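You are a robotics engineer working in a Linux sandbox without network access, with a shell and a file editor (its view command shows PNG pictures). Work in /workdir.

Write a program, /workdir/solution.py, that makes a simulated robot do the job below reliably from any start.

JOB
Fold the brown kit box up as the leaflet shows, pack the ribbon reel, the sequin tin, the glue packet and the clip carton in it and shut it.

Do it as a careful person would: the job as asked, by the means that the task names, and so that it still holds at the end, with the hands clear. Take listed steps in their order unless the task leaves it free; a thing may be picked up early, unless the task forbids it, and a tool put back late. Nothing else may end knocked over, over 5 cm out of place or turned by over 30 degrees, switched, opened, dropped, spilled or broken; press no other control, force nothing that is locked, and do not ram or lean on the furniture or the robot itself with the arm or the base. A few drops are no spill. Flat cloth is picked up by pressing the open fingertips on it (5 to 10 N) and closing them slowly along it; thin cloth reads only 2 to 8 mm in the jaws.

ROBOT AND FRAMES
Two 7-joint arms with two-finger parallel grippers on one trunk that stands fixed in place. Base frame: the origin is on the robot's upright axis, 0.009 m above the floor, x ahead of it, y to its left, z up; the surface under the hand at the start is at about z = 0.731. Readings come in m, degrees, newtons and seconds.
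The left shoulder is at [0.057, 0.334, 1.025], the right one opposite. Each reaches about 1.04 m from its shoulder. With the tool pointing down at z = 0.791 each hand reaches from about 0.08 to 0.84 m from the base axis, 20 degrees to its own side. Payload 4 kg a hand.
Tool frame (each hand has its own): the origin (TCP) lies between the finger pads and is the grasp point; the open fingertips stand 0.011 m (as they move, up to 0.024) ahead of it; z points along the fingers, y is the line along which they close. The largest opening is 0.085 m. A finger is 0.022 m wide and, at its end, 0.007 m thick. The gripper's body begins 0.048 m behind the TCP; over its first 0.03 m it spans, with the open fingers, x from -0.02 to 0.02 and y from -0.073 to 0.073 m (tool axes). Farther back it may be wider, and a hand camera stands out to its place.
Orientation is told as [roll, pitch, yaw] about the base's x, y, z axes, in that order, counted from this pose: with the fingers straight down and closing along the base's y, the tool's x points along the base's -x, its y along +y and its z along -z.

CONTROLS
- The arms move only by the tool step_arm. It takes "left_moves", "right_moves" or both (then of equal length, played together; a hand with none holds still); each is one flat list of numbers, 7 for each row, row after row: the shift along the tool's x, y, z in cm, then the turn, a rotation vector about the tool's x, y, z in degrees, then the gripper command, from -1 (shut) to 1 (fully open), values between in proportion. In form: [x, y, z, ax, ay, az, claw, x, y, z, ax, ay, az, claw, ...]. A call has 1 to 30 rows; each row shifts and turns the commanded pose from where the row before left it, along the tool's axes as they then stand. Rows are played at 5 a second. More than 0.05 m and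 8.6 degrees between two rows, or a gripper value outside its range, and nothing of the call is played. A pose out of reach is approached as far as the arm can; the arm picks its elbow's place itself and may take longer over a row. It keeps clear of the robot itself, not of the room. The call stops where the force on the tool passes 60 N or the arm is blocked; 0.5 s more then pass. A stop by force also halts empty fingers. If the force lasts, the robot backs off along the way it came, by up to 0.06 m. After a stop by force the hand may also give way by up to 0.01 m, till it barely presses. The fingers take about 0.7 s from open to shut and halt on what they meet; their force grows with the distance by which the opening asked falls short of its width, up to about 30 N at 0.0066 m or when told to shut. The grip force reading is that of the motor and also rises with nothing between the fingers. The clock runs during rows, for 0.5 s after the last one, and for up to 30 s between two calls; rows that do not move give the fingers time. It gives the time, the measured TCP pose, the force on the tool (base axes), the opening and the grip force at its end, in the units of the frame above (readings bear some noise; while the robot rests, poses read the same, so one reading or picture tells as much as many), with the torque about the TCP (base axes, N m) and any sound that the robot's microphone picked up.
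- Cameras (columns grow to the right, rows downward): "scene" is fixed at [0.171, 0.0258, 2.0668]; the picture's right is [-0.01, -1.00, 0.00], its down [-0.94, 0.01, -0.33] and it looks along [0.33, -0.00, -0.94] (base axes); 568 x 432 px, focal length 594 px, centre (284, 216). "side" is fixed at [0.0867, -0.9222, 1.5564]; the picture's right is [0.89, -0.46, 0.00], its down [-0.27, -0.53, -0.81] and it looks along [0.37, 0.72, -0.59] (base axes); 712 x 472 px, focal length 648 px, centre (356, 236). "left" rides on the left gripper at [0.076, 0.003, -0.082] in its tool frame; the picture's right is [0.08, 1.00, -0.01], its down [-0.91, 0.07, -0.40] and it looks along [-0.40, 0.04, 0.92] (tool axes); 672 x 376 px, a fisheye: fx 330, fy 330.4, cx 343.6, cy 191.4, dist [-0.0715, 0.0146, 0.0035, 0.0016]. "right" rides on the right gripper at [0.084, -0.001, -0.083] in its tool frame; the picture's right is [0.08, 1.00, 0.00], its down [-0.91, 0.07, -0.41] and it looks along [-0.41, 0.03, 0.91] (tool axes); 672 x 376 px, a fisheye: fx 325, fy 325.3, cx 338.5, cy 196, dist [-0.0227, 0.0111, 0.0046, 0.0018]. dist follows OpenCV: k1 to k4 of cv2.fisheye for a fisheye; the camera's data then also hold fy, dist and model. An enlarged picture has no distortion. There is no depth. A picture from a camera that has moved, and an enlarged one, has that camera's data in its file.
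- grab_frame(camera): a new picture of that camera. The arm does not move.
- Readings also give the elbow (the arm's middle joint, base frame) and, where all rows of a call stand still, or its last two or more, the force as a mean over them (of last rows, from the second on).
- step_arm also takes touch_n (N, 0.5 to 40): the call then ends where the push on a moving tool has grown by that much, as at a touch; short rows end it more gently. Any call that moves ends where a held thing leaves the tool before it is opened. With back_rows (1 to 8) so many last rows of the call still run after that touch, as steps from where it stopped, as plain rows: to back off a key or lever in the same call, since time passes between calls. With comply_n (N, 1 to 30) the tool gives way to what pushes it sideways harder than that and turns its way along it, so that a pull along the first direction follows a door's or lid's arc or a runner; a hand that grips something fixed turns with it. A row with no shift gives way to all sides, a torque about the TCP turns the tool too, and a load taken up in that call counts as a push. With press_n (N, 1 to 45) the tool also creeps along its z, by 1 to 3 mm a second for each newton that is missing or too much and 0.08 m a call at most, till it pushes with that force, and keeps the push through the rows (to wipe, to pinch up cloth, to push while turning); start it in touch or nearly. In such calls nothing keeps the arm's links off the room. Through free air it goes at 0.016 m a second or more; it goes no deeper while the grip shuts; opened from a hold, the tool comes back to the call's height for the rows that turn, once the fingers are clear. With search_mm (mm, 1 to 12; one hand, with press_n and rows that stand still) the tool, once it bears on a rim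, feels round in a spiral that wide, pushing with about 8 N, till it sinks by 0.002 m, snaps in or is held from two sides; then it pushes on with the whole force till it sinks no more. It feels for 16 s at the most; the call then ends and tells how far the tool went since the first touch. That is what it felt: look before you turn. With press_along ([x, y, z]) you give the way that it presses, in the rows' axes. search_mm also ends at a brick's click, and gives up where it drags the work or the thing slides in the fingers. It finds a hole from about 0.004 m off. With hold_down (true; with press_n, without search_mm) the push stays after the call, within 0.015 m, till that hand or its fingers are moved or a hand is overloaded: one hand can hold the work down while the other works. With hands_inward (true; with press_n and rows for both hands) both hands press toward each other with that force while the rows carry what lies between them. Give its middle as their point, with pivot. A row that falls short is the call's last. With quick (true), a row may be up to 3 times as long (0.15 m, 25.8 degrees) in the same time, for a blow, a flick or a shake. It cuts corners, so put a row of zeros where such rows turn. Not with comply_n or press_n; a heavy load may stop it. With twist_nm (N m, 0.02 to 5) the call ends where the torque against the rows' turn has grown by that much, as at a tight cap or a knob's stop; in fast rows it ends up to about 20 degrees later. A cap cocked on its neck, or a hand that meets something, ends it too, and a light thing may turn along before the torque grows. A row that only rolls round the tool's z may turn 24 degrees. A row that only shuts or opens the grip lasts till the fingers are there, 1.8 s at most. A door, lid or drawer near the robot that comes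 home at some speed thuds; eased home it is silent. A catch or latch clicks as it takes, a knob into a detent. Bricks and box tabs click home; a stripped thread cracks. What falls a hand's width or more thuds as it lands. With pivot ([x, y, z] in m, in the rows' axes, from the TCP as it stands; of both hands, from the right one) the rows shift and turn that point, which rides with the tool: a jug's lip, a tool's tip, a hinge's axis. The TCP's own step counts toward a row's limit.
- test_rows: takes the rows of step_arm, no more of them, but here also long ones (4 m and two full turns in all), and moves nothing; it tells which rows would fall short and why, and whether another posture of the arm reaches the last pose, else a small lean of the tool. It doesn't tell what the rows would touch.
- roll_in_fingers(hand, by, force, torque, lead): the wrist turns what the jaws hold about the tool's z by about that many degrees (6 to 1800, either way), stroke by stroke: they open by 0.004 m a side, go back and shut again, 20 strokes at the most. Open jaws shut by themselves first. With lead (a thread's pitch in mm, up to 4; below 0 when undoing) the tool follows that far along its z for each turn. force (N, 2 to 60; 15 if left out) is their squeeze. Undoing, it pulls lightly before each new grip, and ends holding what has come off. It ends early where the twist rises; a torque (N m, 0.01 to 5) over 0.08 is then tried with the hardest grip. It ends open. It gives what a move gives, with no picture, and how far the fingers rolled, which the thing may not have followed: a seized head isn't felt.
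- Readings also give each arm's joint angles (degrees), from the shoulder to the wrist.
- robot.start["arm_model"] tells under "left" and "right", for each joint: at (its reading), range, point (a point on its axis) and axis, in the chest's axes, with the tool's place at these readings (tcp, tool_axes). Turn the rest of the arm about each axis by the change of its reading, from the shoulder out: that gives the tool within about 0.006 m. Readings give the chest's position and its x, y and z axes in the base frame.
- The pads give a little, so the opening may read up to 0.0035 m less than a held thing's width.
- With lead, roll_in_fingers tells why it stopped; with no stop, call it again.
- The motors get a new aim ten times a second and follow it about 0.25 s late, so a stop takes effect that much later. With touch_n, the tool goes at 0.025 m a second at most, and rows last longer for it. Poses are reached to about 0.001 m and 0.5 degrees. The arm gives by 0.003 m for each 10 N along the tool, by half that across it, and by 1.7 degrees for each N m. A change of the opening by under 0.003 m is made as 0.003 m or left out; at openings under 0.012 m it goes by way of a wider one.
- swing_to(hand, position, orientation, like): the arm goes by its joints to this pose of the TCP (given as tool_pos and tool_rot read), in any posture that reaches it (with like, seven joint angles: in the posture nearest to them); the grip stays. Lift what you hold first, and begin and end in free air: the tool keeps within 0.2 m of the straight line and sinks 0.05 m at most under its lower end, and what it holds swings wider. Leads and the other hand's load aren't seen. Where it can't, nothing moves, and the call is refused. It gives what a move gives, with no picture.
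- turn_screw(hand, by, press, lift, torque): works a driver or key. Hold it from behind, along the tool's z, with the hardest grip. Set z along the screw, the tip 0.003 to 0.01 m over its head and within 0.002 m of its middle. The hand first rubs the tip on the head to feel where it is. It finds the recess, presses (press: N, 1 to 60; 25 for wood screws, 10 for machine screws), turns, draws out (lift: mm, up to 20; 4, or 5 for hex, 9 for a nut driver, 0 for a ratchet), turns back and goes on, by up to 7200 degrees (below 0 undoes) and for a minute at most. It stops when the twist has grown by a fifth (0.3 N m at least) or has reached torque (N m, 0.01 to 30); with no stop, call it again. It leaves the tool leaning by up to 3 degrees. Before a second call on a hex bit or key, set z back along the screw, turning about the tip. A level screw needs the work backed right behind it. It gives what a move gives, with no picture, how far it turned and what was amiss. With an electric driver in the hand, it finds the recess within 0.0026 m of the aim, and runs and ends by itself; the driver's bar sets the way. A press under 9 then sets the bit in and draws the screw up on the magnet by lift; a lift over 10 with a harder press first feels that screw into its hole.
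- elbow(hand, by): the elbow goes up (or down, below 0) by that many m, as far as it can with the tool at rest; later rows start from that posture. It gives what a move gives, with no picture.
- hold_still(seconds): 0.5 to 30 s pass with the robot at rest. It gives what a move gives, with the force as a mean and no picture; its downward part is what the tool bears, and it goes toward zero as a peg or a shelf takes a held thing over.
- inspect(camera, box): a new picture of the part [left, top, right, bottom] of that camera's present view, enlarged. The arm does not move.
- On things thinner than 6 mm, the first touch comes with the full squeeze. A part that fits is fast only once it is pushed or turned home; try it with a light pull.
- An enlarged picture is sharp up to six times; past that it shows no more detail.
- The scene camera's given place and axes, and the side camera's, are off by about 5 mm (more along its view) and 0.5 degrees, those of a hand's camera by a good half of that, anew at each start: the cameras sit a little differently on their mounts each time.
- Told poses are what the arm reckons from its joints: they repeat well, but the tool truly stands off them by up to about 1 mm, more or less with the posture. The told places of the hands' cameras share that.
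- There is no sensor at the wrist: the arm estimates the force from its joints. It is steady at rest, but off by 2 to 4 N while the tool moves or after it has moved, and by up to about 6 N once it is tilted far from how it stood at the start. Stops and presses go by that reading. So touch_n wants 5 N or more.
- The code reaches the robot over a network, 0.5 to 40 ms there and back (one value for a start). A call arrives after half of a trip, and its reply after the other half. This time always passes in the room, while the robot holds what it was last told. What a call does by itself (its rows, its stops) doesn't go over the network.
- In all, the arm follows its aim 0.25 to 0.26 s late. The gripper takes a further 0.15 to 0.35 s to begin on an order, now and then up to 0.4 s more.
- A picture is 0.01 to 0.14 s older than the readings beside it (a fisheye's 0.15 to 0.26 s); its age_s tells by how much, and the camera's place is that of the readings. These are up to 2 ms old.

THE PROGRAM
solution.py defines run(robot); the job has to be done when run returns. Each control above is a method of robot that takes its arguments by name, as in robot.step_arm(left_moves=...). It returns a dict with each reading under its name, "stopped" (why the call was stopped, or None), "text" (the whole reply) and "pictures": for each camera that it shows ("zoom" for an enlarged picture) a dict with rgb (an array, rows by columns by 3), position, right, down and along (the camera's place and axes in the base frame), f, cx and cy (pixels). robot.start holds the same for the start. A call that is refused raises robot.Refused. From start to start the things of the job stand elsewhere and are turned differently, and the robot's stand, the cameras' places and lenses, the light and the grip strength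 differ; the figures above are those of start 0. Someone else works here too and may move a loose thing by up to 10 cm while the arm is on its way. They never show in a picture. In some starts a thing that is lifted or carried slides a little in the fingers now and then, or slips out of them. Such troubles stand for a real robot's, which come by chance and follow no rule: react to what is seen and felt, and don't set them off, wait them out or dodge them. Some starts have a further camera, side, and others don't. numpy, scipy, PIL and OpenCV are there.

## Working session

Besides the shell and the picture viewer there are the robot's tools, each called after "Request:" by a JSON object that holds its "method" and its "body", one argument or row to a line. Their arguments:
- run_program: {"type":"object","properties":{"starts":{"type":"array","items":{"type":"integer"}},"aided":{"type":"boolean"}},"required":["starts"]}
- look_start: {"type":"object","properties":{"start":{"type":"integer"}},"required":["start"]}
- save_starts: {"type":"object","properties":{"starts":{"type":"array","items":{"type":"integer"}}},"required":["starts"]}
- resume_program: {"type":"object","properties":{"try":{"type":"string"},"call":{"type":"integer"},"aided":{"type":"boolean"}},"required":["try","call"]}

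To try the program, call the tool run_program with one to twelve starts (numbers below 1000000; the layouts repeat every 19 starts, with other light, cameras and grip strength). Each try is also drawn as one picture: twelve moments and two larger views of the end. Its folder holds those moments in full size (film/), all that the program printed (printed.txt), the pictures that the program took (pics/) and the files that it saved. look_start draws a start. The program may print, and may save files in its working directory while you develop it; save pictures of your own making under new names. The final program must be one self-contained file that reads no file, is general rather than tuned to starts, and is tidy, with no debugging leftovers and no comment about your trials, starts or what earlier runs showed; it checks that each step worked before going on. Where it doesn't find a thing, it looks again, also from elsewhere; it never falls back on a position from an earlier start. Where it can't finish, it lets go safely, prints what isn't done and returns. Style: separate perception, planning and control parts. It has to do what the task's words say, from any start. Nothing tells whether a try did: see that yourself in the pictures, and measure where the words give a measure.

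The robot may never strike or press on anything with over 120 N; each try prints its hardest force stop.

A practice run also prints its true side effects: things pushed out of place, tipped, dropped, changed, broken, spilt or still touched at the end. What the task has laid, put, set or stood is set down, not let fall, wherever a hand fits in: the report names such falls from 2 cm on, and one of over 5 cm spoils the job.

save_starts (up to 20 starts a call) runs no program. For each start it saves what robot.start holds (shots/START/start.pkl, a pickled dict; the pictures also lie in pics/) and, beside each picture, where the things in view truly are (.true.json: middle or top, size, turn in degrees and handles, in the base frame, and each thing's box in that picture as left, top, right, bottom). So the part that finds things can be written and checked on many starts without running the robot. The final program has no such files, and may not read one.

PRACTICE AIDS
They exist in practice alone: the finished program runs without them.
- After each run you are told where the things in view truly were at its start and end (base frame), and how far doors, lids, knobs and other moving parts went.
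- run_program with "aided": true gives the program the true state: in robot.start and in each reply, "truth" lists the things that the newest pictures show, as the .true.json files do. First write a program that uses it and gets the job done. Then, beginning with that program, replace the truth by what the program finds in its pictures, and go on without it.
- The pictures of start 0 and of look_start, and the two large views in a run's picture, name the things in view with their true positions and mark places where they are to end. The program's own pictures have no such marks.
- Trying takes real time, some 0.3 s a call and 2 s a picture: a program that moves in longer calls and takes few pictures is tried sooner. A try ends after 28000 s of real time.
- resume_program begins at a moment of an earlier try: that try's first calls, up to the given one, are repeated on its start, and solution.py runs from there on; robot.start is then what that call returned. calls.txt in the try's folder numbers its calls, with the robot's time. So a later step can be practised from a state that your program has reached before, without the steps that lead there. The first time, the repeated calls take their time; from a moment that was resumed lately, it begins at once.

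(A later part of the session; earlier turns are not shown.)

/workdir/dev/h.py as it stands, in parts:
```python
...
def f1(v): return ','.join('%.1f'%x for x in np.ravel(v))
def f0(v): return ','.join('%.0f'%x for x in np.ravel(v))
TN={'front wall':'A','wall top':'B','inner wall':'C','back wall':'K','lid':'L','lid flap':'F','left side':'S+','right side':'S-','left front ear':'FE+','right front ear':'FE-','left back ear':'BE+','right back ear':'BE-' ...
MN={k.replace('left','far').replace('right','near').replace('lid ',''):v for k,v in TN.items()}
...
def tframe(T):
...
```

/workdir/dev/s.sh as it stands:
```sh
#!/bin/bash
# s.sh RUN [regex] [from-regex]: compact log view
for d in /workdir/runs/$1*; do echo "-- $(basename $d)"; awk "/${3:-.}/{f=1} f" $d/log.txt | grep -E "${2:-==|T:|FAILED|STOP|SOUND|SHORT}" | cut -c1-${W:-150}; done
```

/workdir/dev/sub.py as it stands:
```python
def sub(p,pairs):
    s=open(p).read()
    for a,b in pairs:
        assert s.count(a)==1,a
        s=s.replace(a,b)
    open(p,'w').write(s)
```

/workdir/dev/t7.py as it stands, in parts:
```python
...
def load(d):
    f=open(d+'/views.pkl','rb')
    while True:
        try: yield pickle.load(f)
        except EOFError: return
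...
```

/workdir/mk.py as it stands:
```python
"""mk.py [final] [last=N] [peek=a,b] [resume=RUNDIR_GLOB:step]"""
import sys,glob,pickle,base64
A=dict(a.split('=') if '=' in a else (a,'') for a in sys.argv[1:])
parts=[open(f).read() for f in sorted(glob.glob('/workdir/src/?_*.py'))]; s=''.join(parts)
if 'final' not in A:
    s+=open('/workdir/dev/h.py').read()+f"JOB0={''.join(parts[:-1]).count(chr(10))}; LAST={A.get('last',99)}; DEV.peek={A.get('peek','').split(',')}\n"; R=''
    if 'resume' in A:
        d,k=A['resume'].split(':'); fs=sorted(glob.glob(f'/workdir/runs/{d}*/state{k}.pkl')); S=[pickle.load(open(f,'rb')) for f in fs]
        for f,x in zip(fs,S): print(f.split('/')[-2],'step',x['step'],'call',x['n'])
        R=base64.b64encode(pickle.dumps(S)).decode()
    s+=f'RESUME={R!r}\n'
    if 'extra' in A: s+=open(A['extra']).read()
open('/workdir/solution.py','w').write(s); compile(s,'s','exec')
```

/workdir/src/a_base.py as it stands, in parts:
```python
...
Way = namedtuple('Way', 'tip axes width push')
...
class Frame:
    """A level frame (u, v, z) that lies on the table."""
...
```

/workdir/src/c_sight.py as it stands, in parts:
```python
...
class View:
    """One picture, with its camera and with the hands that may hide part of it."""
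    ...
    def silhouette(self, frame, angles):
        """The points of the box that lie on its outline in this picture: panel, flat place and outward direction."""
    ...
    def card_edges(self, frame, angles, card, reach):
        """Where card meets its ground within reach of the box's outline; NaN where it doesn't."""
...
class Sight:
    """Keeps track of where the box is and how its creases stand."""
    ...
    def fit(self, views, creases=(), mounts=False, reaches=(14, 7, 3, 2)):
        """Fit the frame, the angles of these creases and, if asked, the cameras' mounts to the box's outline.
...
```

```bash
cd /workdir && python3 mk.py final; ls runs | tail -2; dev/s.sh 087 'FAILED|SHORT|blocked'
```

```text
087_start241
087_start245
-- 087_start241
-- 087_start245
FAILED Trouble('the box is not seen as it should be') 
FAILED Trouble('the box is not seen as it should be') 
```

```bash
cd /workdir && awk '/== 3 fold/{f=1} /== 4 fold/{exit} f' runs/087_start245/log.txt | cut -c1-190 | head -120; grep -n "def choose" -A22 src/c_sight.py; grep -n "def fit" -B22 -A50 src/c_sight.py
```

```text
== 3 fold the front wall call 122 t=279
#123 let_go:45 |l -2,10,80
#124 stand_aside:52 |l -176,526,268 |r 140,-469,268
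#125 take:66 |l -41,221,130
#126 take:67 |r 0,-32,109
  #128 fit 0.54 408.5,-30.9,-17.6 err 0.4,-0.4,-0.1 S+=83(+2) S-=83
  #128 fit 0.54 408.5,-30.9,-17.6 err 0.4,-0.4,-0.1 S+=83(+2) S-=83
FAILED Trouble('the box is not seen as it should be') 
#129 withdraw:555 |l -42,222,215
#130 withdraw:555 |r 0,-70,215
== 3 fold the front wall call 131 t=298
#132 stand_aside:52 |l -176,524,268 |r 141,-468,268
#133 take:66 |l -40,220,129
#134 take:67 |r -0,-31,109
  #136 fit 0.54 408.4,-30.7,-17.6 err 0.3,-0.1,-0.0 S+=83(+2) S-=83
  #136 fit 0.54 408.4,-30.7,-17.6 err 0.3,-0.1,-0.0 S+=83(+2) S-=83
FAILED Trouble('the box is not seen as it should be') 
#137 withdraw:555 |l -42,222,215
#138 withdraw:555 |r -0,-70,214
== 3 fold the front wall call 139 t=315
#140 stand_aside:52 |l -176,524,268 |r 141,-468,268
#142 stand_aside:52 |r 141,-467,270
#144 take:66 |l -41,220,129
#145 take:67 |r 1,-32,109
  #147 fit 0.55 408.5,-30.8,-17.6 err 0.4,-0.3,-0.0 S+=83(+2) S-=83
#148 hold:39 |r 1.1,-32.5,14.7
#149 hold:40 |r 0.7,-32.3,6.5 f=-2,-3,-42
#150 lift:171 |l -1,199,80
#151 lift:172 |l -0.9,199.1,4.0
#152 lift:175 |l -0.2,192.2,0.4 f=2,-16,-11 |r 0.6,-32.3,6.4 f=-5,2,-40
#153 lift:175 |l -0.3,166.8,41.3 f=-0,-12,-12
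#154 lift:175 |l 0.5,207.1,55.1 |r 0.4,-32.6,6.5 f=-2,-3,-40
#155 check:179 |l -40,221,130
#157 look:90 left T: C=24
  #157 fit 0.74 407.8,-31.1,-17.8 err -0.2,-0.5,-0.2 S+=82(+2) C=24 S-=83
  #157 fit 0.74 407.7,-31.1,-17.8 err -0.2,-0.6,-0.2 S+=82(+2) C=24 S-=83
#158 raise_front:243 |l 50,212,80
#159 raise_front:244 |l 50.6,206.7,5.6
#160 raise_front:248 |l 50,56,71 f=-2,-2,-5
#161 raise_front:249 |l 50.7,43.8,56.3 f=-0,1,-13
#162 raise_front:249 |l 50.4,48.3,43.8 f=-1,0,-9
#165 let_go:45 |r 1,-31,80
#166 roll_home:263 |r -21.6,39.5,64.3
#167 roll_home:264 |r -22.6,51.5,32.9
#168 roll_home:265 |l 50.2,43.5,50.5
#169 roll_home:266 |l 39,99,79
#170 hold:39 |l -22.6,87.6,62.6
#171 hold:40 |l -22.6,87.0,56.8 f=0,-0,-32
#172 roll_home:270 |l -22.5,80.7,53.5 f=0,-3,-25 |r -24.7,72.5,12.8 f=-0,13,-2
#173 roll_home:272 |l -22.5,81.6,53.2 f=1,1,-37 |r -22.5,71.6,10.1
#174 roll_home:273 |r -0,-169,129
#175 fold_front:288 |l -21.9,80.1,50.3 f=2,-4,-36 SOUND click, click
#177 fold_front:293 |l -0,40,129
#179 look:90 left T: A=89 B=92 C=88 S+=90 S-=90 FE+=90 FE-=90 box -0.0,2.4,-0.1
  #180 fit 0.91 407.8,-29.6,-17.7 err -0.7,-0.8,0.1 S+=91(+1) A=89 C=90(+2) S-=91(+2)
  #180 fit 0.63 407.5,-29.1,-17.7 err -1.0,-0.3,0.2 S+=90 A=46(-44) C=65(-22) S-=92(+2)
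  #180 fit 0.46 409.9,-25.4,-17.9 err 1.5,3.4,-0.1 S+=92(+2) A=50(-39) C=55(-32) S-=91
  #180 fit 0.61 410.0,-25.6,-18.0 err 1.6,3.2,-0.1 S+=92(+2) A=0(-89) C=24(-63) S-=90
183:    def choose(self, views, creases, guesses):
184-        """Fit the box from each guess at its creases and keep the best fit, if it is good enough."""
185-        frame, angles = self.frame, dict(self.angles)
186-        fits = [(0.55, frame, angles)]
187-        for guess in guesses:
188-            self.frame = frame
189-            self.angles.update({**angles, **guess})
190-            share = self.fit(views, creases)
191-            if all(abs(self.angles[name] - {**angles, **guess}[name]) < 25 for name in creases):
192-                fits.append((share, self.frame, dict(self.angles)))
193-        _, self.frame, best = max(fits, key=lambda fit: fit[0])
194-        self.angles.update(best)
195-        return best is not angles
196-
197-    def fit(self, views, creases=(), mounts=False, reaches=(14, 7, 3, 2)):
198-        """Fit the frame, the angles of these creases and, if asked, the cameras' mounts to the box's outline.
199-
200-        Gives the share of the outline that is then seen where it should be.
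201-        """
202-        cameras = sorted({view.camera for view in views}) if mounts else []
203-        z = self.frame.origin[2]
204-        first = np.concatenate([[*self.frame.origin[:2], self.frame.yaw], [self.angles[name] for name in creases],
205-                                *(self.mounts[camera] for camera in cameras)])
175-        for yaw in self.frame.yaw + sweep(-swing, swing, 3):
176-            cover = self.shadow(view, yaw)
177-            template = 2 * cover - cv2.dilate(cover, np.ones((9, 9))) - 0.7 * cv2.erode(cover, np.ones((9, 9)))
178-            _, score, _, (column, row) = cv2.minMaxLoc(cv2.matchTemplate(like, template, cv2.TM_CCORR))
179-            if score > best[0]:
180-                best = score, Frame(*(self.frame.origin + [row * CELL - reach, column * CELL - reach, 0]), wrap(yaw))
181-        self.frame = best[1]
182-
183-    def choose(self, views, creases, guesses):
184-        """Fit the box from each guess at its creases and keep the best fit, if it is good enough."""
185-        frame, angles = self.frame, dict(self.angles)
186-        fits = [(0.55, frame, angles)]
187-        for guess in guesses:
188-            self.frame = frame
189-            self.angles.update({**angles, **guess})
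190-            share = self.fit(views, creases)
191-            if all(abs(self.angles[name] - {**angles, **guess}[name]) < 25 for name in creases):
192-                fits.append((share, self.frame, dict(self.angles)))
193-        _, self.frame, best = max(fits, key=lambda fit: fit[0])
194-        self.angles.update(best)
195-        return best is not angles
196-
197:    def fit(self, views, creases=(), mounts=False, reaches=(14, 7, 3, 2)):
198-        """Fit the frame, the angles of these creases and, if asked, the cameras' mounts to the box's outline.
199-
200-        Gives the share of the outline that is then seen where it should be.
201-        """
202-        cameras = sorted({view.camera for view in views}) if mounts else []
203-        z = self.frame.origin[2]
204-        first = np.concatenate([[*self.frame.origin[:2], self.frame.yaw], [self.angles[name] for name in creases],
205-                                *(self.mounts[camera] for camera in cameras)])
206-        leeway = np.array([10, 10, 4] + [20] * len(creases) + [2, 2, 5, 0.3, 0.3, 0.3] * len(cameras))
207-
208-        def misfit(values, edges):
209-            self.frame = Frame(*values[:2], z, values[2])
210-            self.angles.update(zip(creases, values[3:]))
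211-            for camera, mount in zip(cameras, values[3 + len(creases):].reshape(-1, 6)):
212-                self.mounts[camera][:] = mount
213-            errors = []
214-            for view, (names, points, normals, seen) in zip(views, edges):
215-                points = points.copy()
216-                for name in set(names):
217-                    points[names == name] = folded(name, points[names == name], self.angles)
218-                errors.append(np.sum(view.project(self.frame.world(points)) * normals, axis=1) - seen)
219-            return np.concatenate(errors)
220-
221-        values = first
222-        for reach in reaches:
223-            edges = [view.card_edges(self.frame, self.angles, self.card[view.camera], reach) for view in views]
224-            values = optimize.least_squares(
225-                lambda trial: np.append(softened(misfit(trial, edges), reach / 3), (trial - first) / leeway),
226-                values, x_scale=leeway, ftol=1e-4).x
227-        errors = misfit(values, edges)
228-        return np.sum(np.abs(errors) < 2) / max(len(errors), 30)
229-
230-    def borders(self, view):
231-        """The table's near edge and the leaflet's foot."""
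232-        table = self.table_colour(view)
233-        steps, best = np.arange(-420, 421, 3.0), {-1: (0.1, None), 1: (0.1, None)}
234-        for yaw in sweep(-36, 36, 1):
235-            line = Frame(*self.frame.world([0, -70, 0]), yaw)
236-            points = line.world(np.stack(np.broadcast_arrays(steps[:, None], np.arange(-520, 521, 10), 0), axis=-1))
237-            colours = view.colours(points)
238-            lighter = np.log((colours[..., 2] + 6) / (table[2] + 6))
239-            foreign = np.minimum(np.hypot(np.linalg.norm(hue(colours) - hue(table), axis=-1), 0.4 * lighter) / 0.3, 1)
240-            foreign[np.all(np.abs(self.frame.local(points)[..., :2] + [0, 72]) < [135, 270], axis=-1)] = 0.5
241-            for side, feature, length in ((-1, foreign, 1000), (1, np.clip(lighter / 0.7, 0, 1), 420)):
242-                strips = ndimage.uniform_filter1d(np.nan_to_num(feature), length // 10, axis=1, mode='constant')
243-                rise = ndimage.correlate1d(strips, side * np.repeat([-1, 1], 5) / 5, axis=0)
244-                rise[side * steps <= 20] = 0
245-                if rise.max() > best[side][0]:
246-                    point = points[np.unravel_index(rise.argmax(), rise.shape)]
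247-                    best[side] = rise.max(), Border(point, -side * line.axes[:, 0], length / 2)
```

```bash
cd /workdir && for f in runs/05[4-7]*/log.txt runs/06*/log.txt runs/07*/log.txt runs/087*/log.txt; do awk '/== 3 fold/{f=1} f&&/ fit /{printf "%s ", $3; exit}' $f; done; echo; for f in runs/05[5-6]*/log.txt runs/07[3-7]*/log.txt runs/08[1-7]*/log.txt; do awk '/ fit /{if($3>m[$1])m[$1]=$3} END{b=9; for(k in m) if(m[k]<b){b=m[k];kk=k}; printf "%s%s ", b,kk}' $f; done; echo; grep -n "def card_edges" -A48 src/c_sight.py; cat dev/t7.py
```

```text
0.69 0.80 0.86 0.95 0.85 0.99 0.89 0.90 0.80 0.89 0.92 0.91 0.99 0.99 0.87 0.99 0.84 0.98 0.84 0.68 0.96 0.99 0.94 0.78 0.83 0.97 0.94 0.81 0.91 0.99 0.96 0.98 0.97 0.93 0.91 0.83 0.83 0.92 0.54 
0.85#138 0.90#319 0.79#349 0.87#126 0.70#25 0.82#359 0.88#422 0.86#337 0.87#271 0.89#271 0.86#34 0.86#331 0.84#118 0.79#261 0.84#118 0.68#127 0.91#204 0.89#167 0.92#169 0.90#158 0.91#127 0.83#118 0.83#118 0.97#169 0.80#25 0.83#52 0.71#25 0.80#25 0.84#52 0.85#123 0.72#25 0.89#34 0.72#25 0.83#3 0.54#136 
96:    def card_edges(self, frame, angles, card, reach):
97-        """Where card meets its ground within reach of the box's outline; NaN where it doesn't."""
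98-        names, points, normals, pixels = self.silhouette(frame, angles)
99-        if not len(names):
100-            return names, points, normals, np.zeros(0)
101-        span = int(reach * self.lens['f'] / (self.placement()[0][2] - frame.origin[2])) + 6
102-        offsets = np.arange(-span, span + 0.1, 0.5)
103-        profiles = sample(self.rgb, pixels[:, None] + offsets[:, None] * normals[:, None])
104-        like = ndimage.uniform_filter1d(np.nan_to_num(likeness(profiles, card)), 5, axis=1)
105-        fall = -ndimage.gaussian_filter1d(profiles[..., 0] - profiles[..., 2], 2, axis=1, order=1)
106-        rank = np.where((like[:, :-12] > 0) & (like[:, 12:] < 0), np.nan_to_num(fall[:, 6:-6]), 0)
107-        best = rank.argmax(axis=1) + 6
108-        near = best[:, None] + np.arange(-3, 4)
109-        weights = np.maximum(np.take_along_axis(fall, near, axis=1), 1e-3) ** 2
110-        offset = np.where(rank.max(axis=1) > 0.5, np.sum(weights * offsets[near], axis=1) / weights.sum(axis=1), np.nan)
111-        return names, points, normals, np.sum(pixels * normals, axis=1) + offset
112-
113-
114-def likeness(rgb, card):
115-    """From 1 for the card's hue down to -1 for quite another."""
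116-    return np.clip(2 - np.linalg.norm(hue(rgb) - card, axis=-1) / 0.17, -1, 1)
117-
118-
119-def softened(errors, scale):
120-    """Errors that count for ever less as they grow past a scale; missing ones count for nothing."""
121-    errors = np.nan_to_num(errors)
122-    return scale * np.sign(errors) * np.sqrt(np.log1p((errors / scale) ** 2))
123-
124-
125-class Sight:
126-    """Keeps track of where the box is and how its creases stand."""
127-
128-    def __init__(self):
129-        self.frame = Frame(480, 60, TABLE_GUESS, 0)
130-        self.angles = dict.fromkeys(PANELS, 0.0)
131-        self.mounts = {camera: np.zeros(6) for camera in ('scene', *HANDS)}
132-        self.card = {}
133-
134-    def view(self, camera, reply, reading):
135-        hands = [hand_state(reading, hand) for hand in HANDS]
136-        return View(camera, reply['pictures'][camera], self.mounts[camera], hands)
137-
138-    def table_colour(self, view):
139-        around = np.concatenate([points + 14 * outward for points, outward in RIMS.values()])
140-        colours = view.colours(self.frame.world(around)[None])
141-        return np.median(colours[likeness(colours, self.card[view.camera]) < 0.7], axis=0)
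142-
143-    def learn_card(self, view):
144-        """Take the card's hue in this camera from the flat blank; in a pale picture, set it off from the table's."""
import glob,pickle,sys,copy
exec(''.join(open(f).read() for f in sorted(glob.glob('src/?_*.py'))))
exec(open('dev/h.py').read().split("def caller")[0].replace("open('log.txt','w')","sys.stdout"))
def load(d):
    f=open(d+'/views.pkl','rb')
    while True:
        try: yield pickle.load(f)
        except EOFError: return
def job(d):
    out=[]
    for kind,n,st,views,args,T in load(d):
        if kind!='fit' or not 25<st['angles']['back wall']<50 or args[0]: continue
        o=f'{d[5:]} #{n} {[v[0][0] for v in views]}'
        for cr in ([],['back wall']):
            S=Sight(); s=copy.deepcopy(st); vars(S).update(s); S.frame=Frame(*s['frame'])
            V=[View(c,l,S.mounts[c],[Way(*h) for h in H]) for c,l,H in views]
            q=S.fit(V,cr); t=tframe(T)
            o+=f' | {q:.2f} {f1(np.r_[S.frame.origin[:2],S.frame.yaw]-(t if t is not None else np.r_[s["frame"][:2],s["frame"][3]]))}{"" if t is not None else "~"} K={S.angles["back wall"]:.1f}'
        out.append(o+f" true {T.get('back wall',{}).get('now')}")
    return out[:7]+out[7:][-4:]
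from multiprocessing import Pool
for o in Pool(4).map(job,sys.argv[1:]): print('\n'.join(o))
```

```bash
cd /workdir && cat > dev/t21.py <<'EOF'
exec(open('dev/t7.py').read().split('def job')[0])
from PIL import Image
ims=[]
for kind,n,st,views,args,T in load('runs/087_start245'):
    if kind!='fit' or n not in (128,157) or n in [i[0] for i in ims]: continue
    S=Sight(); s=copy.deepcopy(st); vars(S).update(s); S.frame=Frame(*s['frame'])
    V=[View(c,l,S.mounts[c],[Way(*h) for h in H]) for c,l,H in views]
    q=S.fit(V,args[0]); v=V[0]; print(n,q,args,{MN.get(k):round(a) for k,a in S.angles.items() if a},{s:T[k]['now'] for k,s in TN.items() if k in T},S.mounts['left'].round(2))
    names,points,normals,seen=v.card_edges(S.frame,S.angles,S.card['left'],2); px=v.silhouette(S.frame,S.angles)[3]
    e=np.sum(px*normals,1)-seen; im=np.ascontiguousarray(v.rgb.astype(np.uint8))
    for p,x in zip(px,e): cv2.circle(im,tuple(p.round().astype(int).tolist()),2,(0,0,255) if x!=x else (0,255,0) if abs(x)<2 else (255,0,0),-1)
    for k in set(names): print('  ',k,(names==k).sum(),np.isnan(e[names==k]).sum(),np.nanmedian(e[names==k]).round(1))
    ims.append((n,im))
Image.fromarray(np.hstack([i for _,i in ims])).save('/tmp/a.png')
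EOF
python3 dev/t21.py 2>&1 | grep -v -i warn
```

```text
  for k in set(names): print('  ',k,(names==k).sum(),np.isnan(e[names==k]).sum(),np.nanmedian(e[names==k]).round(1))
128 0.5447154471544715 (['far side', 'near side'], {}) {'S-': 83, 'FE-': 85, 'BE-': 85, 'S+': 83, 'FE+': 85, 'BE+': 85} {'A': 0.0, 'B': -0.0, 'C': -0.0, 'K': 0.0, 'S+': 80.5, 'S-': 82.3, 'FE+': 86.8, 'FE-': 85.9, 'BE+': 84.5, 'BE-': 85.4} [-0.92 -0.65  1.43  0.16 -0.25 -0.13]
   lid 4 4 nan
   far side 17 0 -0.0
   near front ear 11 0 0.0
   near back ear 2 2 nan
   near wing 35 35 nan
   far wing 40 38 0.5
   inner wall 48 0 0.0
   front wall 12 0 -0.5
   flap 21 16 5.4
   base 1 0 0.4
   near side 53 11 -0.0
   wall top 2 0 -0.3
157 0.7405405405405405 (['far side', 'inner wall', 'near side'], {}) {'C': 24, 'S-': 83, 'FE-': 85, 'BE-': 85, 'S+': 82, 'FE+': 85, 'BE+': 85} {'A': -0.0, 'C': 23.6, 'K': 0.0, 'L': -0.0, 'S+': 80.5, 'S-': 82.3, 'FE+': 86.8, 'FE-': 85.9, 'BE+': 84.5, 'BE-': 85.3} [-0.92 -0.65  1.43  0.16 -0.25 -0.13]
   far side 20 0 0.0
   near front ear 11 0 -0.0
   near back ear 2 2 nan
   far wing 37 34 0.4
   inner wall 47 0 0.1
   front wall 12 0 -0.6
   base 1 0 0.0
   near side 53 11 0.0
   wall top 2 0 -2.0
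```

View /tmp/a.png

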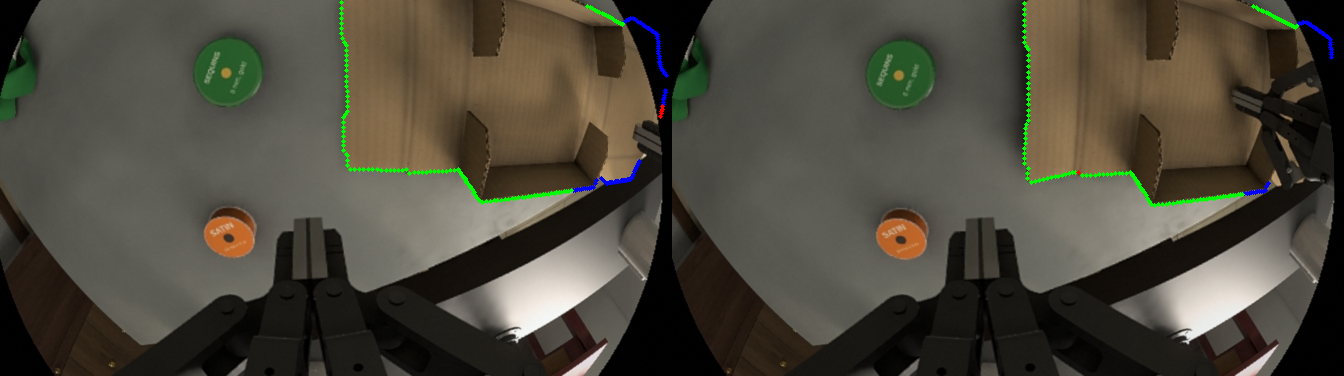

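```bash
cd /workdir; sed -n 1,96p src/c_sight.py; python3 - <<'EOF'
import glob,json,numpy as np
from PIL import Image
o=[]
for d in sorted(glob.glob('runs/079*')+glob.glob('runs/084*')):
    for c in('left','right'):
        fs=sorted(glob.glob(d+f'/pics/*_{c}.png'))[:14]
        m=np.max([np.array(Image.open(f).convert('RGB')).max(2) for f in fs],axis=0); j=json.load(open(fs[0][:-3]+'json'))
        j=j.get('camera',j) if isinstance(j.get('camera'),dict) else j
        y,x=np.indices(m.shape); r=np.hypot(x-j['cx'],y-j['cy'])/j['f']; dark=m<25
        o.append(f"{np.percentile(r[dark&(r>.7)],0.5):.2f}" if (dark&(r>.7)).sum()>500 else '-')
print(*o)
EOF
```

```text
# ======================================================================== perception

TABLE_GUESS = 738.0
BOX_REACH = 400
CELL = 4.0

# A colour, as weights on the logarithms of red, green and blue, and how much a face outdoes its ground in that.
Colour = namedtuple('Colour', 'weights contrast')
ORANGE, GREEN, BLUE = (Colour(weights, 0.18) for weights in ((1, -0.5, -0.5), (-0.7, 1, -0.3), (-0.2, -0.8, 1)))
WHITE = Colour((0.2, 0.3, 0.5), 0.15)
# The colours of a thing's faces, the printed one first, and its shape.
Kind = namedtuple('Kind', 'faces shape')
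KINDS = {
    'ribbon reel': Kind([ORANGE, WHITE], 'disc'),
    'sequin tin': Kind([GREEN], 'disc'),
    'glue packet': Kind([WHITE], 'oblong'),
    'clip carton': Kind([BLUE], 'oblong'),
}
# A thing as seen from above; yaw is the direction of its length.
Thing = namedtuple('Thing', 'middle yaw length width')
# A straight border on the table: the points p with (p - point) @ inward > 0 are on its free side.
Border = namedtuple('Border', 'point inward half_length')


def sample(image, pixels):
    """An image's values at these (column, row) places; NaN outside it."""
    places = pixels.astype(np.float32)
    return cv2.remap(image, places[..., 0], places[..., 1], cv2.INTER_LINEAR, borderValue=(np.nan,) * 4)


def hue(rgb):
    """Two numbers for a colour that don't change with its brightness."""
    logs = np.log(rgb + 6)
    return np.stack([logs[..., 0] - logs[..., 2], logs[..., 1] - (logs[..., 0] + logs[..., 2]) / 2], axis=-1)


def level_grid(middle, reach, z, cell):
    """A square of level points, x along its rows and y along its columns."""
    steps = np.arange(-round(reach / cell), round(reach / cell) + 1) * cell
    return np.stack(np.broadcast_arrays(middle[0] + steps[:, None], middle[1] + steps, float(z)), axis=-1)


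class View:
    """One picture, with its camera and with the hands that may hide part of it."""

    def __init__(self, camera, lens, mount, hands):
        self.camera, self.lens, self.mount, self.hands = camera, lens, mount, hands
        self.rgb = np.asarray(lens['rgb'], np.float32)

    def placement(self):
        """The camera's place and axes, set right by the shift and turn of its mount."""
        axes = np.column_stack([self.lens[key] for key in ('right', 'down', 'along')])
        place = 1000 * np.asarray(self.lens['position']) + axes @ self.mount[:3]
        return place, axes @ Rotation.from_rotvec(self.mount[3:], degrees=True).as_matrix()

    def project(self, points):
        place, axes = self.placement()
        rays = (points - place) @ axes
        if self.lens.get('model') == 'fisheye':
            off_axis = np.hypot(rays[..., 0], rays[..., 1]) + 1e-9
            angle = np.arctan2(off_axis, rays[..., 2])
            scale = angle * np.polyval([*self.lens['dist'][::-1], 1], angle ** 2) / off_axis
        else:
            scale = 1 / np.maximum(rays[..., 2], 1)
        focal = [self.lens['f'], self.lens.get('fy', self.lens['f'])]
        return rays[..., :2] * scale[..., None] * focal + [self.lens['cx'] - 0.5, self.lens['cy'] - 0.5]

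    def colours(self, points):
        return sample(self.rgb, self.project(points))

    def hidden(self, points):
        place = self.placement()[0]
        lines = place + np.linspace(0.12, 1, 70)[:, None, None] * (points - place)
        away = np.linalg.norm(lines - place, axis=-1) > 45
        return np.any([(clearance(hand, lines) < 4) & away for hand in self.hands], axis=(0, 1))

    def silhouette(self, frame, angles):
        """The points of the box that lie on its outline in this picture: panel, flat place and outward direction."""
        cover, found = np.zeros(self.rgb.shape[:2], np.float32), []
        for name, (points, outward) in RIMS.items():
            under, over, beyond, along = self.project(frame.world(folded(
                name, [points, points + CARD * UP, points + outward, points + np.cross(UP, outward)], angles)))
            normal = (along - under) @ [[0, 1], [-1, 0]]
            normal *= (np.sign(np.sum(normal * (beyond - under), axis=1)) / np.linalg.norm(normal, axis=1))[:, None]
            upper = np.sum(normal * (over - under), axis=1, keepdims=True) > 0
            outline = np.where(upper, over, under)
            cv2.fillPoly(cover, [np.round(np.clip(outline, -5000, 5000) * 16).astype(np.int32)], 1, shift=4)
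            found.append((np.full(len(points), name), points + CARD * UP * upper, normal, outline))
        names, points, normals, pixels = map(np.concatenate, zip(*found))
        free = sample(cover, pixels + np.array([2.0, 4.0, 6.0])[:, None, None] * normals).max(axis=0) < 0.3
        for name in set(names[free]):
            mine = free & (names == name)
            free[mine] = ~self.hidden(frame.world(folded(name, points[mine], angles)))
        return names[free], points[free], normals[free], pixels[free]

    def card_edges(self, frame, angles, card, reach):
1.12 1.09 1.12 1.07 1.03 1.08 1.09 1.17 1.07 1.15 1.08 1.13 1.11 1.11 1.13 1.03 1.09 1.06 1.06 1.06 1.15 1.14 1.09 1.08 1.09 1.11 1.06 1.12 1.04 1.09 1.07 1.05 1.14 1.09 1.07 1.11 1.05 1.09 1.06 1.11 1.09 1.06 1.07 1.07 1.08 1.09 1.11 1.14
```

```bash
cd /workdir && python3 - <<'EOF'
exec(open('dev/sub.py').read())
if 'IMAGE_CIRCLE' not in open('src/c_sight.py').read():
    sub('src/c_sight.py',[("CELL = 4.0\n","CELL = 4.0\nIMAGE_CIRCLE = 1.0  # in focal lengths; farther from its centre, a fisheye's picture may be black\n"),
(""".max(axis=0) < 0.3
""",""".max(axis=0) < 0.3
        free &= np.linalg.norm(pixels - [self.lens['cx'], self.lens['cy']], axis=1) < IMAGE_CIRCLE * self.lens['f']
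""")])
EOF
cat > dev/t22.py <<'EOF'
exec(open('dev/t7.py').read().split('def job')[0])
import warnings; warnings.simplefilter('ignore')
def job(d):
    global IMAGE_CIRCLE
    out=[]
    for kind,n,st,views,args,T in load(d):
        if kind!='fit' or args[1] or views[0][0]=='scene': continue
        row=[]
        for IMAGE_CIRCLE in (9,1.0):
            S=Sight(); s=copy.deepcopy(st); vars(S).update(s); S.frame=Frame(*s['frame'])
            V=[View(c,l,S.mounts[c],[Way(*h) for h in H]) for c,l,H in views]
            q=S.fit(V,args[0]); ok=all(abs(S.angles[c]-st['angles'][c])<25 for c in args[0])
            row.append((q*ok,np.r_[S.frame.origin[:2],S.frame.yaw],np.array([S.angles[c] for c in args[0]]+[0])))
        out.append((d[5:],n,row,tframe(T),args[0]))
    return out
from multiprocessing import Pool
import itertools
R=sum(Pool(4).map(job,sys.argv[1:],1),[]); Q=[];E=[]
for k,g in itertools.groupby(R,lambda r:r[:2]):
    g=list(g); a,b=(max((r[2][i] for r in g),key=lambda x:x[0]) for i in(0,1)); Q.append((a[0],b[0])); t=g[0][3]
    if t is not None: E.append([np.linalg.norm((x[1]-t)*[1,1,2]) for x in(a,b)])
    if np.abs(a[1]-b[1]).max()>1.5 or np.abs(a[2]-b[2]).max()>3 or b[0]<0.72: print(k,'%.2f %.2f'%Q[-1],f1(a[1]-b[1]),f0(a[2]),f0(b[2]))
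print(len(Q),np.percentile(Q,[0,1,5,50],axis=0).round(2).T.tolist(),np.percentile(E,[50,95,99,100],axis=0).round(1).T.tolist())
EOF
OMP_NUM_THREADS=1 timeout 560 python3 dev/t22.py runs/055* runs/056* runs/087* runs/077* 2>&1 | tail -30
```

```text
('055_start57', 138) 0.85 0.99 0.3,0.0,0.1 88,81,0 78,81,0
('055_start65', 25) 0.70 0.70 0.0,0.0,0.0 0 0
('055_start67', 132) 0.89 0.99 0.4,0.1,0.2 82,80,0 78,80,0
('056_start93', 128) 0.86 0.92 -0.1,-0.0,-0.0 84,24,83,0 81,24,83,0
('087_start245', 128) 0.54 0.71 -0.1,0.0,-0.0 83,83,0 83,83,0
('087_start245', 147) 0.55 0.71 -0.1,0.0,-0.0 83,83,0 83,83,0
573 [[0.54, 0.76, 0.84, 0.98], [0.7, 0.77, 0.85, 0.99]] [[1.1, 2.3, 2.9, 3.2], [1.1, 2.2, 2.9, 3.2]]
```

```bash
cd /workdir && python3 mk.py final && rm -rf old/src_088 && cp -r src old/src_088 && cp solution.py old/final_088.py && awk 'length>120' solution.py | wc -l; grep -c unflip solution.py; ls runs | grep -E "start(25[0-9]|26[0-9])$"
```

```text
0
0
```

Request:
{"method": "run_program", "body": {
  "starts": [250,251,252,253,254,255,256,257,258,259,260,264]
}}

```text
start 250: the program ran to its end; ended at 616 s after 350 calls; force stops 0; side effects: none; picture: runs/088_start250/film.png
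truly, at the start (base frame, m): brown kit box middle [0.509, 0.063, 0.738], turned -179.0 degrees; ribbon reel middle [0.453, 0.348, 0.746], turned -100.0 degrees; brown kit box inside top [0.509, 0.062, 0.739], turned -179.0 degrees; sequin tin middle [0.614, 0.291, 0.746], turned -102.0 degrees; glue packet middle [0.398, -0.414, 0.747], turned -72.0 degrees; clip carton middle [0.515, -0.374, 0.745], turned -87.0 degrees; brown kit box lid flap middle [0.516, -0.254, 0.738], turned to 0.0 degrees (shut 90.0, open 0.0); brown kit box lid middle [0.514, -0.153, 0.738], turned to 0.0 degrees (shut 90.0, open 0.0); brown kit box right lid wing middle [0.418, -0.158, 0.738], turned to 0.0 degrees (shut 90.0, open 0.0); brown kit box right front ear middle [0.401, 0.173, 0.738], turned to -0.0 degrees (shut 90.0, open 0.0); brown kit box left lid wing middle [0.609, -0.154, 0.738], turned to 0.0 degrees (shut 90.0, open 0.0); brown kit box front wall middle [0.506, 0.174, 0.738], turned to -0.0 degrees (shut 90.0, open 0.0); brown kit box wall top middle [0.505, 0.202, 0.738], turned to -0.0 degrees (shut 90.0, open 0.0); brown kit box right side middle [0.403, 0.061, 0.738], turned to 0.0 degrees (shut 90.0, open 0.0); brown kit box inner wall middle [0.505, 0.228, 0.738], turned to 0.0 degrees (shut 90.0, open 0.0); brown kit box back wall middle [0.511, -0.047, 0.738], turned to -0.0 degrees (shut 90.0, open 0.0)
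truly, at the end (base frame, m): brown kit box middle [0.485, 0.069, 0.738], turned 176.0 degrees; ribbon reel middle [0.454, 0.092, 0.749], turned -70.0 degrees; brown kit box inside top [0.485, 0.067, 0.739], turned 176.0 degrees; sequin tin middle [0.517, 0.085, 0.749], turned -71.0 degrees; glue packet middle [0.451, 0.031, 0.75], turned -95.0 degrees; clip carton middle [0.512, 0.025, 0.748], turned -95.0 degrees; brown kit box wall top middle [0.492, 0.152, 0.786], turned to 91.8 degrees (shut 90.0, open 0.0); brown kit box front wall middle [0.492, 0.156, 0.762], turned to 89.4 degrees (shut 90.0, open 0.0); brown kit box inner wall middle [0.491, 0.149, 0.762], turned to 87.4 degrees (shut 90.0, open 0.0); brown kit box lid flap middle [0.491, 0.144, 0.759], turned to 84.9 degrees (shut 90.0, open 0.0); brown kit box left front ear middle [0.544, 0.148, 0.762], turned to 89.6 degrees (shut 90.0, open 0.0); brown kit box right front ear middle [0.439, 0.156, 0.762], turned to 89.6 degrees (shut 90.0, open 0.0); brown kit box lid middle [0.485, 0.062, 0.782], turned to 94.7 degrees (shut 90.0, open 0.0); brown kit box left side middle [0.567, 0.063, 0.762], turned to 89.6 degrees (shut 90.0, open 0.0); brown kit box left lid wing middle [0.559, 0.059, 0.764], turned to 97.4 degrees (shut 90.0, open 0.0); brown kit box right side middle [0.404, 0.075, 0.762], turned to 89.6 degrees (shut 90.0, open 0.0)
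truly, parts that move: brown kit box lid flap turns from 90 (shut) to 0 (open) degrees: 0 at the start, 0 to 108.7 on the way, 84.9 at the end; brown kit box lid turns from 90 (shut) to 0 (open) degrees: 0 at the start, -0.1 to 94.8 on the way, 94.7 at the end; brown kit box right lid wing turns from 90 (shut) to 0 (open) degrees: 0 at the start, 0 to 165.5 on the way, 97.9 at the end; brown kit box right front ear turns from 90 (shut) to 0 (open) degrees: -0 at the start, -11.1 to 154 on the way, 89.6 at the end; brown kit box left lid wing turns from 90 (shut) to 0 (open) degrees: 0 at the start, 0 to 164.9 on the way, 97.4 at the end; brown kit box front wall turns from 90 (shut) to 0 (open) degrees: -0 at the start, -0.1 to 91.2 on the way, 89.4 at the end; brown kit box wall top turns from 90 (shut) to 0 (open) degrees: -0 at the start, -0 to 93.1 on the way, 91.8 at the end; brown kit box right side turns from 90 (shut) to 0 (open) degrees: 0 at the start, 0 to 139.8 on the way, 89.6 at the end
The box is folded, packed and shut.

start 251: the program ran to its end; ended at 671 s after 391 calls; force stops 0; side effects: none; picture: runs/088_start251/film.png
truly, at the start (base frame, m): brown kit box middle [0.48, 0.219, 0.731], turned -170.0 degrees; ribbon reel middle [0.449, 0.468, 0.739], turned -83.0 degrees; brown kit box inside top [0.48, 0.218, 0.733], turned -170.0 degrees; sequin tin middle [0.593, 0.451, 0.74], turned -76.0 degrees; glue packet middle [0.513, -0.182, 0.739], turned -54.0 degrees; clip carton middle [0.595, -0.218, 0.739], turned -74.0 degrees; brown kit box right lid wing middle [0.423, -0.013, 0.731], turned to 0.0 degrees (shut 90.0, open 0.0); brown kit box lid middle [0.517, 0.006, 0.731], turned to 0.0 degrees (shut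 90.0, open 0.0); brown kit box lid flap middle [0.534, -0.093, 0.731], turned to 0.0 degrees (shut 90.0, open 0.0); brown kit box right back ear middle [0.395, 0.093, 0.731], turned to 0.0 degrees (shut 90.0, open 0.0); brown kit box back wall middle [0.499, 0.11, 0.731], turned to -0.0 degrees (shut 90.0, open 0.0); brown kit box inner wall middle [0.451, 0.382, 0.731], turned to 0.0 degrees (shut 90.0, open 0.0); brown kit box left lid wing middle [0.611, 0.019, 0.731], turned to 0.0 degrees (shut 90.0, open 0.0); brown kit box left front ear middle [0.564, 0.348, 0.731], turned to -0.0 degrees (shut 90.0, open 0.0); brown kit box wall top middle [0.456, 0.355, 0.731], turned to -0.0 degrees (shut 90.0, open 0.0); brown kit box front wall middle [0.461, 0.328, 0.731], turned to -0.0 degrees (shut 90.0, open 0.0)
truly, at the end (base frame, m): brown kit box middle [0.451, 0.191, 0.731], turned -165.0 degrees; ribbon reel middle [0.414, 0.205, 0.742], turned -53.0 degrees; brown kit box inside top [0.451, 0.19, 0.733], turned -165.0 degrees; sequin tin middle [0.477, 0.221, 0.743], turned 88.0 degrees; glue packet middle [0.431, 0.143, 0.742], turned 105.0 degrees; clip carton middle [0.49, 0.156, 0.742], turned -75.0 degrees; brown kit box wall top middle [0.429, 0.272, 0.779], turned to 91.2 degrees (shut 90.0, open 0.0); brown kit box front wall middle [0.428, 0.275, 0.756], turned to 89.4 degrees (shut 90.0, open 0.0); brown kit box inner wall middle [0.43, 0.268, 0.756], turned to 87.9 degrees (shut 90.0, open 0.0); brown kit box lid flap middle [0.431, 0.264, 0.753], turned to 86.0 degrees (shut 90.0, open 0.0); brown kit box right front ear middle [0.379, 0.259, 0.756], turned to 89.6 degrees (shut 90.0, open 0.0); brown kit box left front ear middle [0.48, 0.285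, 0.756], turned to 89.6 degrees (shut 90.0, open 0.0); brown kit box lid middle [0.452, 0.185, 0.776], turned to 93.8 degrees (shut 90.0, open 0.0); brown kit box right lid wing middle [0.38, 0.169, 0.758], turned to 98.5 degrees (shut 90.0, open 0.0); brown kit box right side middle [0.372, 0.17, 0.756], turned to 89.5 degrees (shut 90.0, open 0.0); brown kit box left lid wing middle [0.524, 0.207, 0.758], turned to 97.6 degrees (shut 90.0, open 0.0)
truly, parts that move: brown kit box right lid wing turns from 90 (shut) to 0 (open) degrees: 0 at the start, 0 to 166.4 on the way, 98.5 at the end; brown kit box lid turns from 90 (shut) to 0 (open) degrees: 0 at the start, 0 to 93.8 on the way, 93.8 at the end; brown kit box lid flap turns from 90 (shut) to 0 (open) degrees: 0 at the start, 0 to 108.5 on the way, 86 at the end; brown kit box right back ear turns from 90 (shut) to 0 (open) degrees: 0 at the start, -13.2 to 150.7 on the way, 89.5 at the end; brown kit box back wall turns from 90 (shut) to 0 (open) degrees: -0 at the start, -0.1 to 90.5 on the way, 88.5 at the end; brown kit box inner wall turns from 90 (shut) to 0 (open) degrees: 0 at the start, 0 to 118.2 on the way, 87.9 at the end; brown kit box left lid wing turns from 90 (shut) to 0 (open) degrees: 0 at the start, 0 to 165.1 on the way, 97.6 at the end; brown kit box left front ear turns from 90 (shut) to 0 (open) degrees: -0 at the start, -11.2 to 155.5 on the way, 89.6 at the end
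The box is folded, packed and shut.

start 252: the program ran to its end; ended at 616 s after 349 calls; force stops 0; side effects: none; picture: runs/088_start252/film.png
truly, at the start (base frame, m): brown kit box middle [0.566, 0.078, 0.733], turned 157.0 degrees; ribbon reel middle [0.589, 0.318, 0.74], turned -81.0 degrees; brown kit box inside top [0.565, 0.077, 0.734], turned 157.0 degrees; sequin tin middle [0.649, 0.34, 0.742], turned -97.0 degrees; glue packet middle [0.446, -0.397, 0.74], turned -134.0 degrees; clip carton middle [0.59, -0.331, 0.74], turned -83.0 degrees; brown kit box lid flap middle [0.442, -0.214, 0.733], turned to 0.0 degrees (shut 90.0, open 0.0); brown kit box left lid wing middle [0.568, -0.161, 0.733], turned to 0.0 degrees (shut 90.0, open 0.0); brown kit box lid middle [0.481, -0.121, 0.733], turned to 0.0 degrees (shut 90.0, open 0.0); brown kit box right lid wing middle [0.392, -0.086, 0.733], turned to 0.0 degrees (shut 90.0, open 0.0); brown kit box right front ear middle [0.513, 0.223, 0.733], turned to -0.0 degrees (shut 90.0, open 0.0); brown kit box back wall middle [0.523, -0.024, 0.733], turned to -0.0 degrees (shut 90.0, open 0.0); brown kit box left back ear middle [0.62, -0.065, 0.733], turned to 0.0 degrees (shut 90.0, open 0.0); brown kit box right side middle [0.469, 0.12, 0.733], turned to 0.0 degrees (shut 90.0, open 0.0); brown kit box front wall middle [0.609, 0.18, 0.733], turned to -0.0 degrees (shut 90.0, open 0.0); brown kit box wall top middle [0.62, 0.205, 0.733], turned to -0.0 degrees (shut 90.0, open 0.0)
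truly, at the end (base frame, m): brown kit box middle [0.554, 0.075, 0.733], turned 169.0 degrees; ribbon reel middle [0.525, 0.102, 0.743], turned -82.0 degrees; brown kit box inside top [0.554, 0.074, 0.734], turned 169.0 degrees; sequin tin middle [0.589, 0.09, 0.745], turned -68.0 degrees; clip carton middle [0.577, 0.027, 0.743], turned -101.0 degrees; brown kit box wall top middle [0.57, 0.157, 0.781], turned to 92.3 degrees (shut 90.0, open 0.0); brown kit box front wall middle [0.571, 0.161, 0.757], turned to 89.4 degrees (shut 90.0, open 0.0); brown kit box inner wall middle [0.569, 0.154, 0.757], turned to 86.8 degrees (shut 90.0, open 0.0); brown kit box lid flap middle [0.569, 0.149, 0.755], turned to 84.9 degrees (shut 90.0, open 0.0); brown kit box right front ear middle [0.519, 0.167, 0.757], turned to 89.6 degrees (shut 90.0, open 0.0); brown kit box left front ear middle [0.622, 0.148, 0.757], turned to 89.6 degrees (shut 90.0, open 0.0); brown kit box lid middle [0.553, 0.068, 0.777], turned to 94.8 degrees (shut 90.0, open 0.0); brown kit box right lid wing middle [0.48, 0.085, 0.759], turned to 97.9 degrees (shut 90.0, open 0.0); brown kit box right side middle [0.474, 0.091, 0.757], turned to 89.7 degrees (shut 90.0, open 0.0); brown kit box left lid wing middle [0.627, 0.057, 0.759], turned to 98.1 degrees (shut 90.0, open 0.0); brown kit box left side middle [0.635, 0.06, 0.757], turned to 89.6 degrees (shut 90.0, open 0.0)
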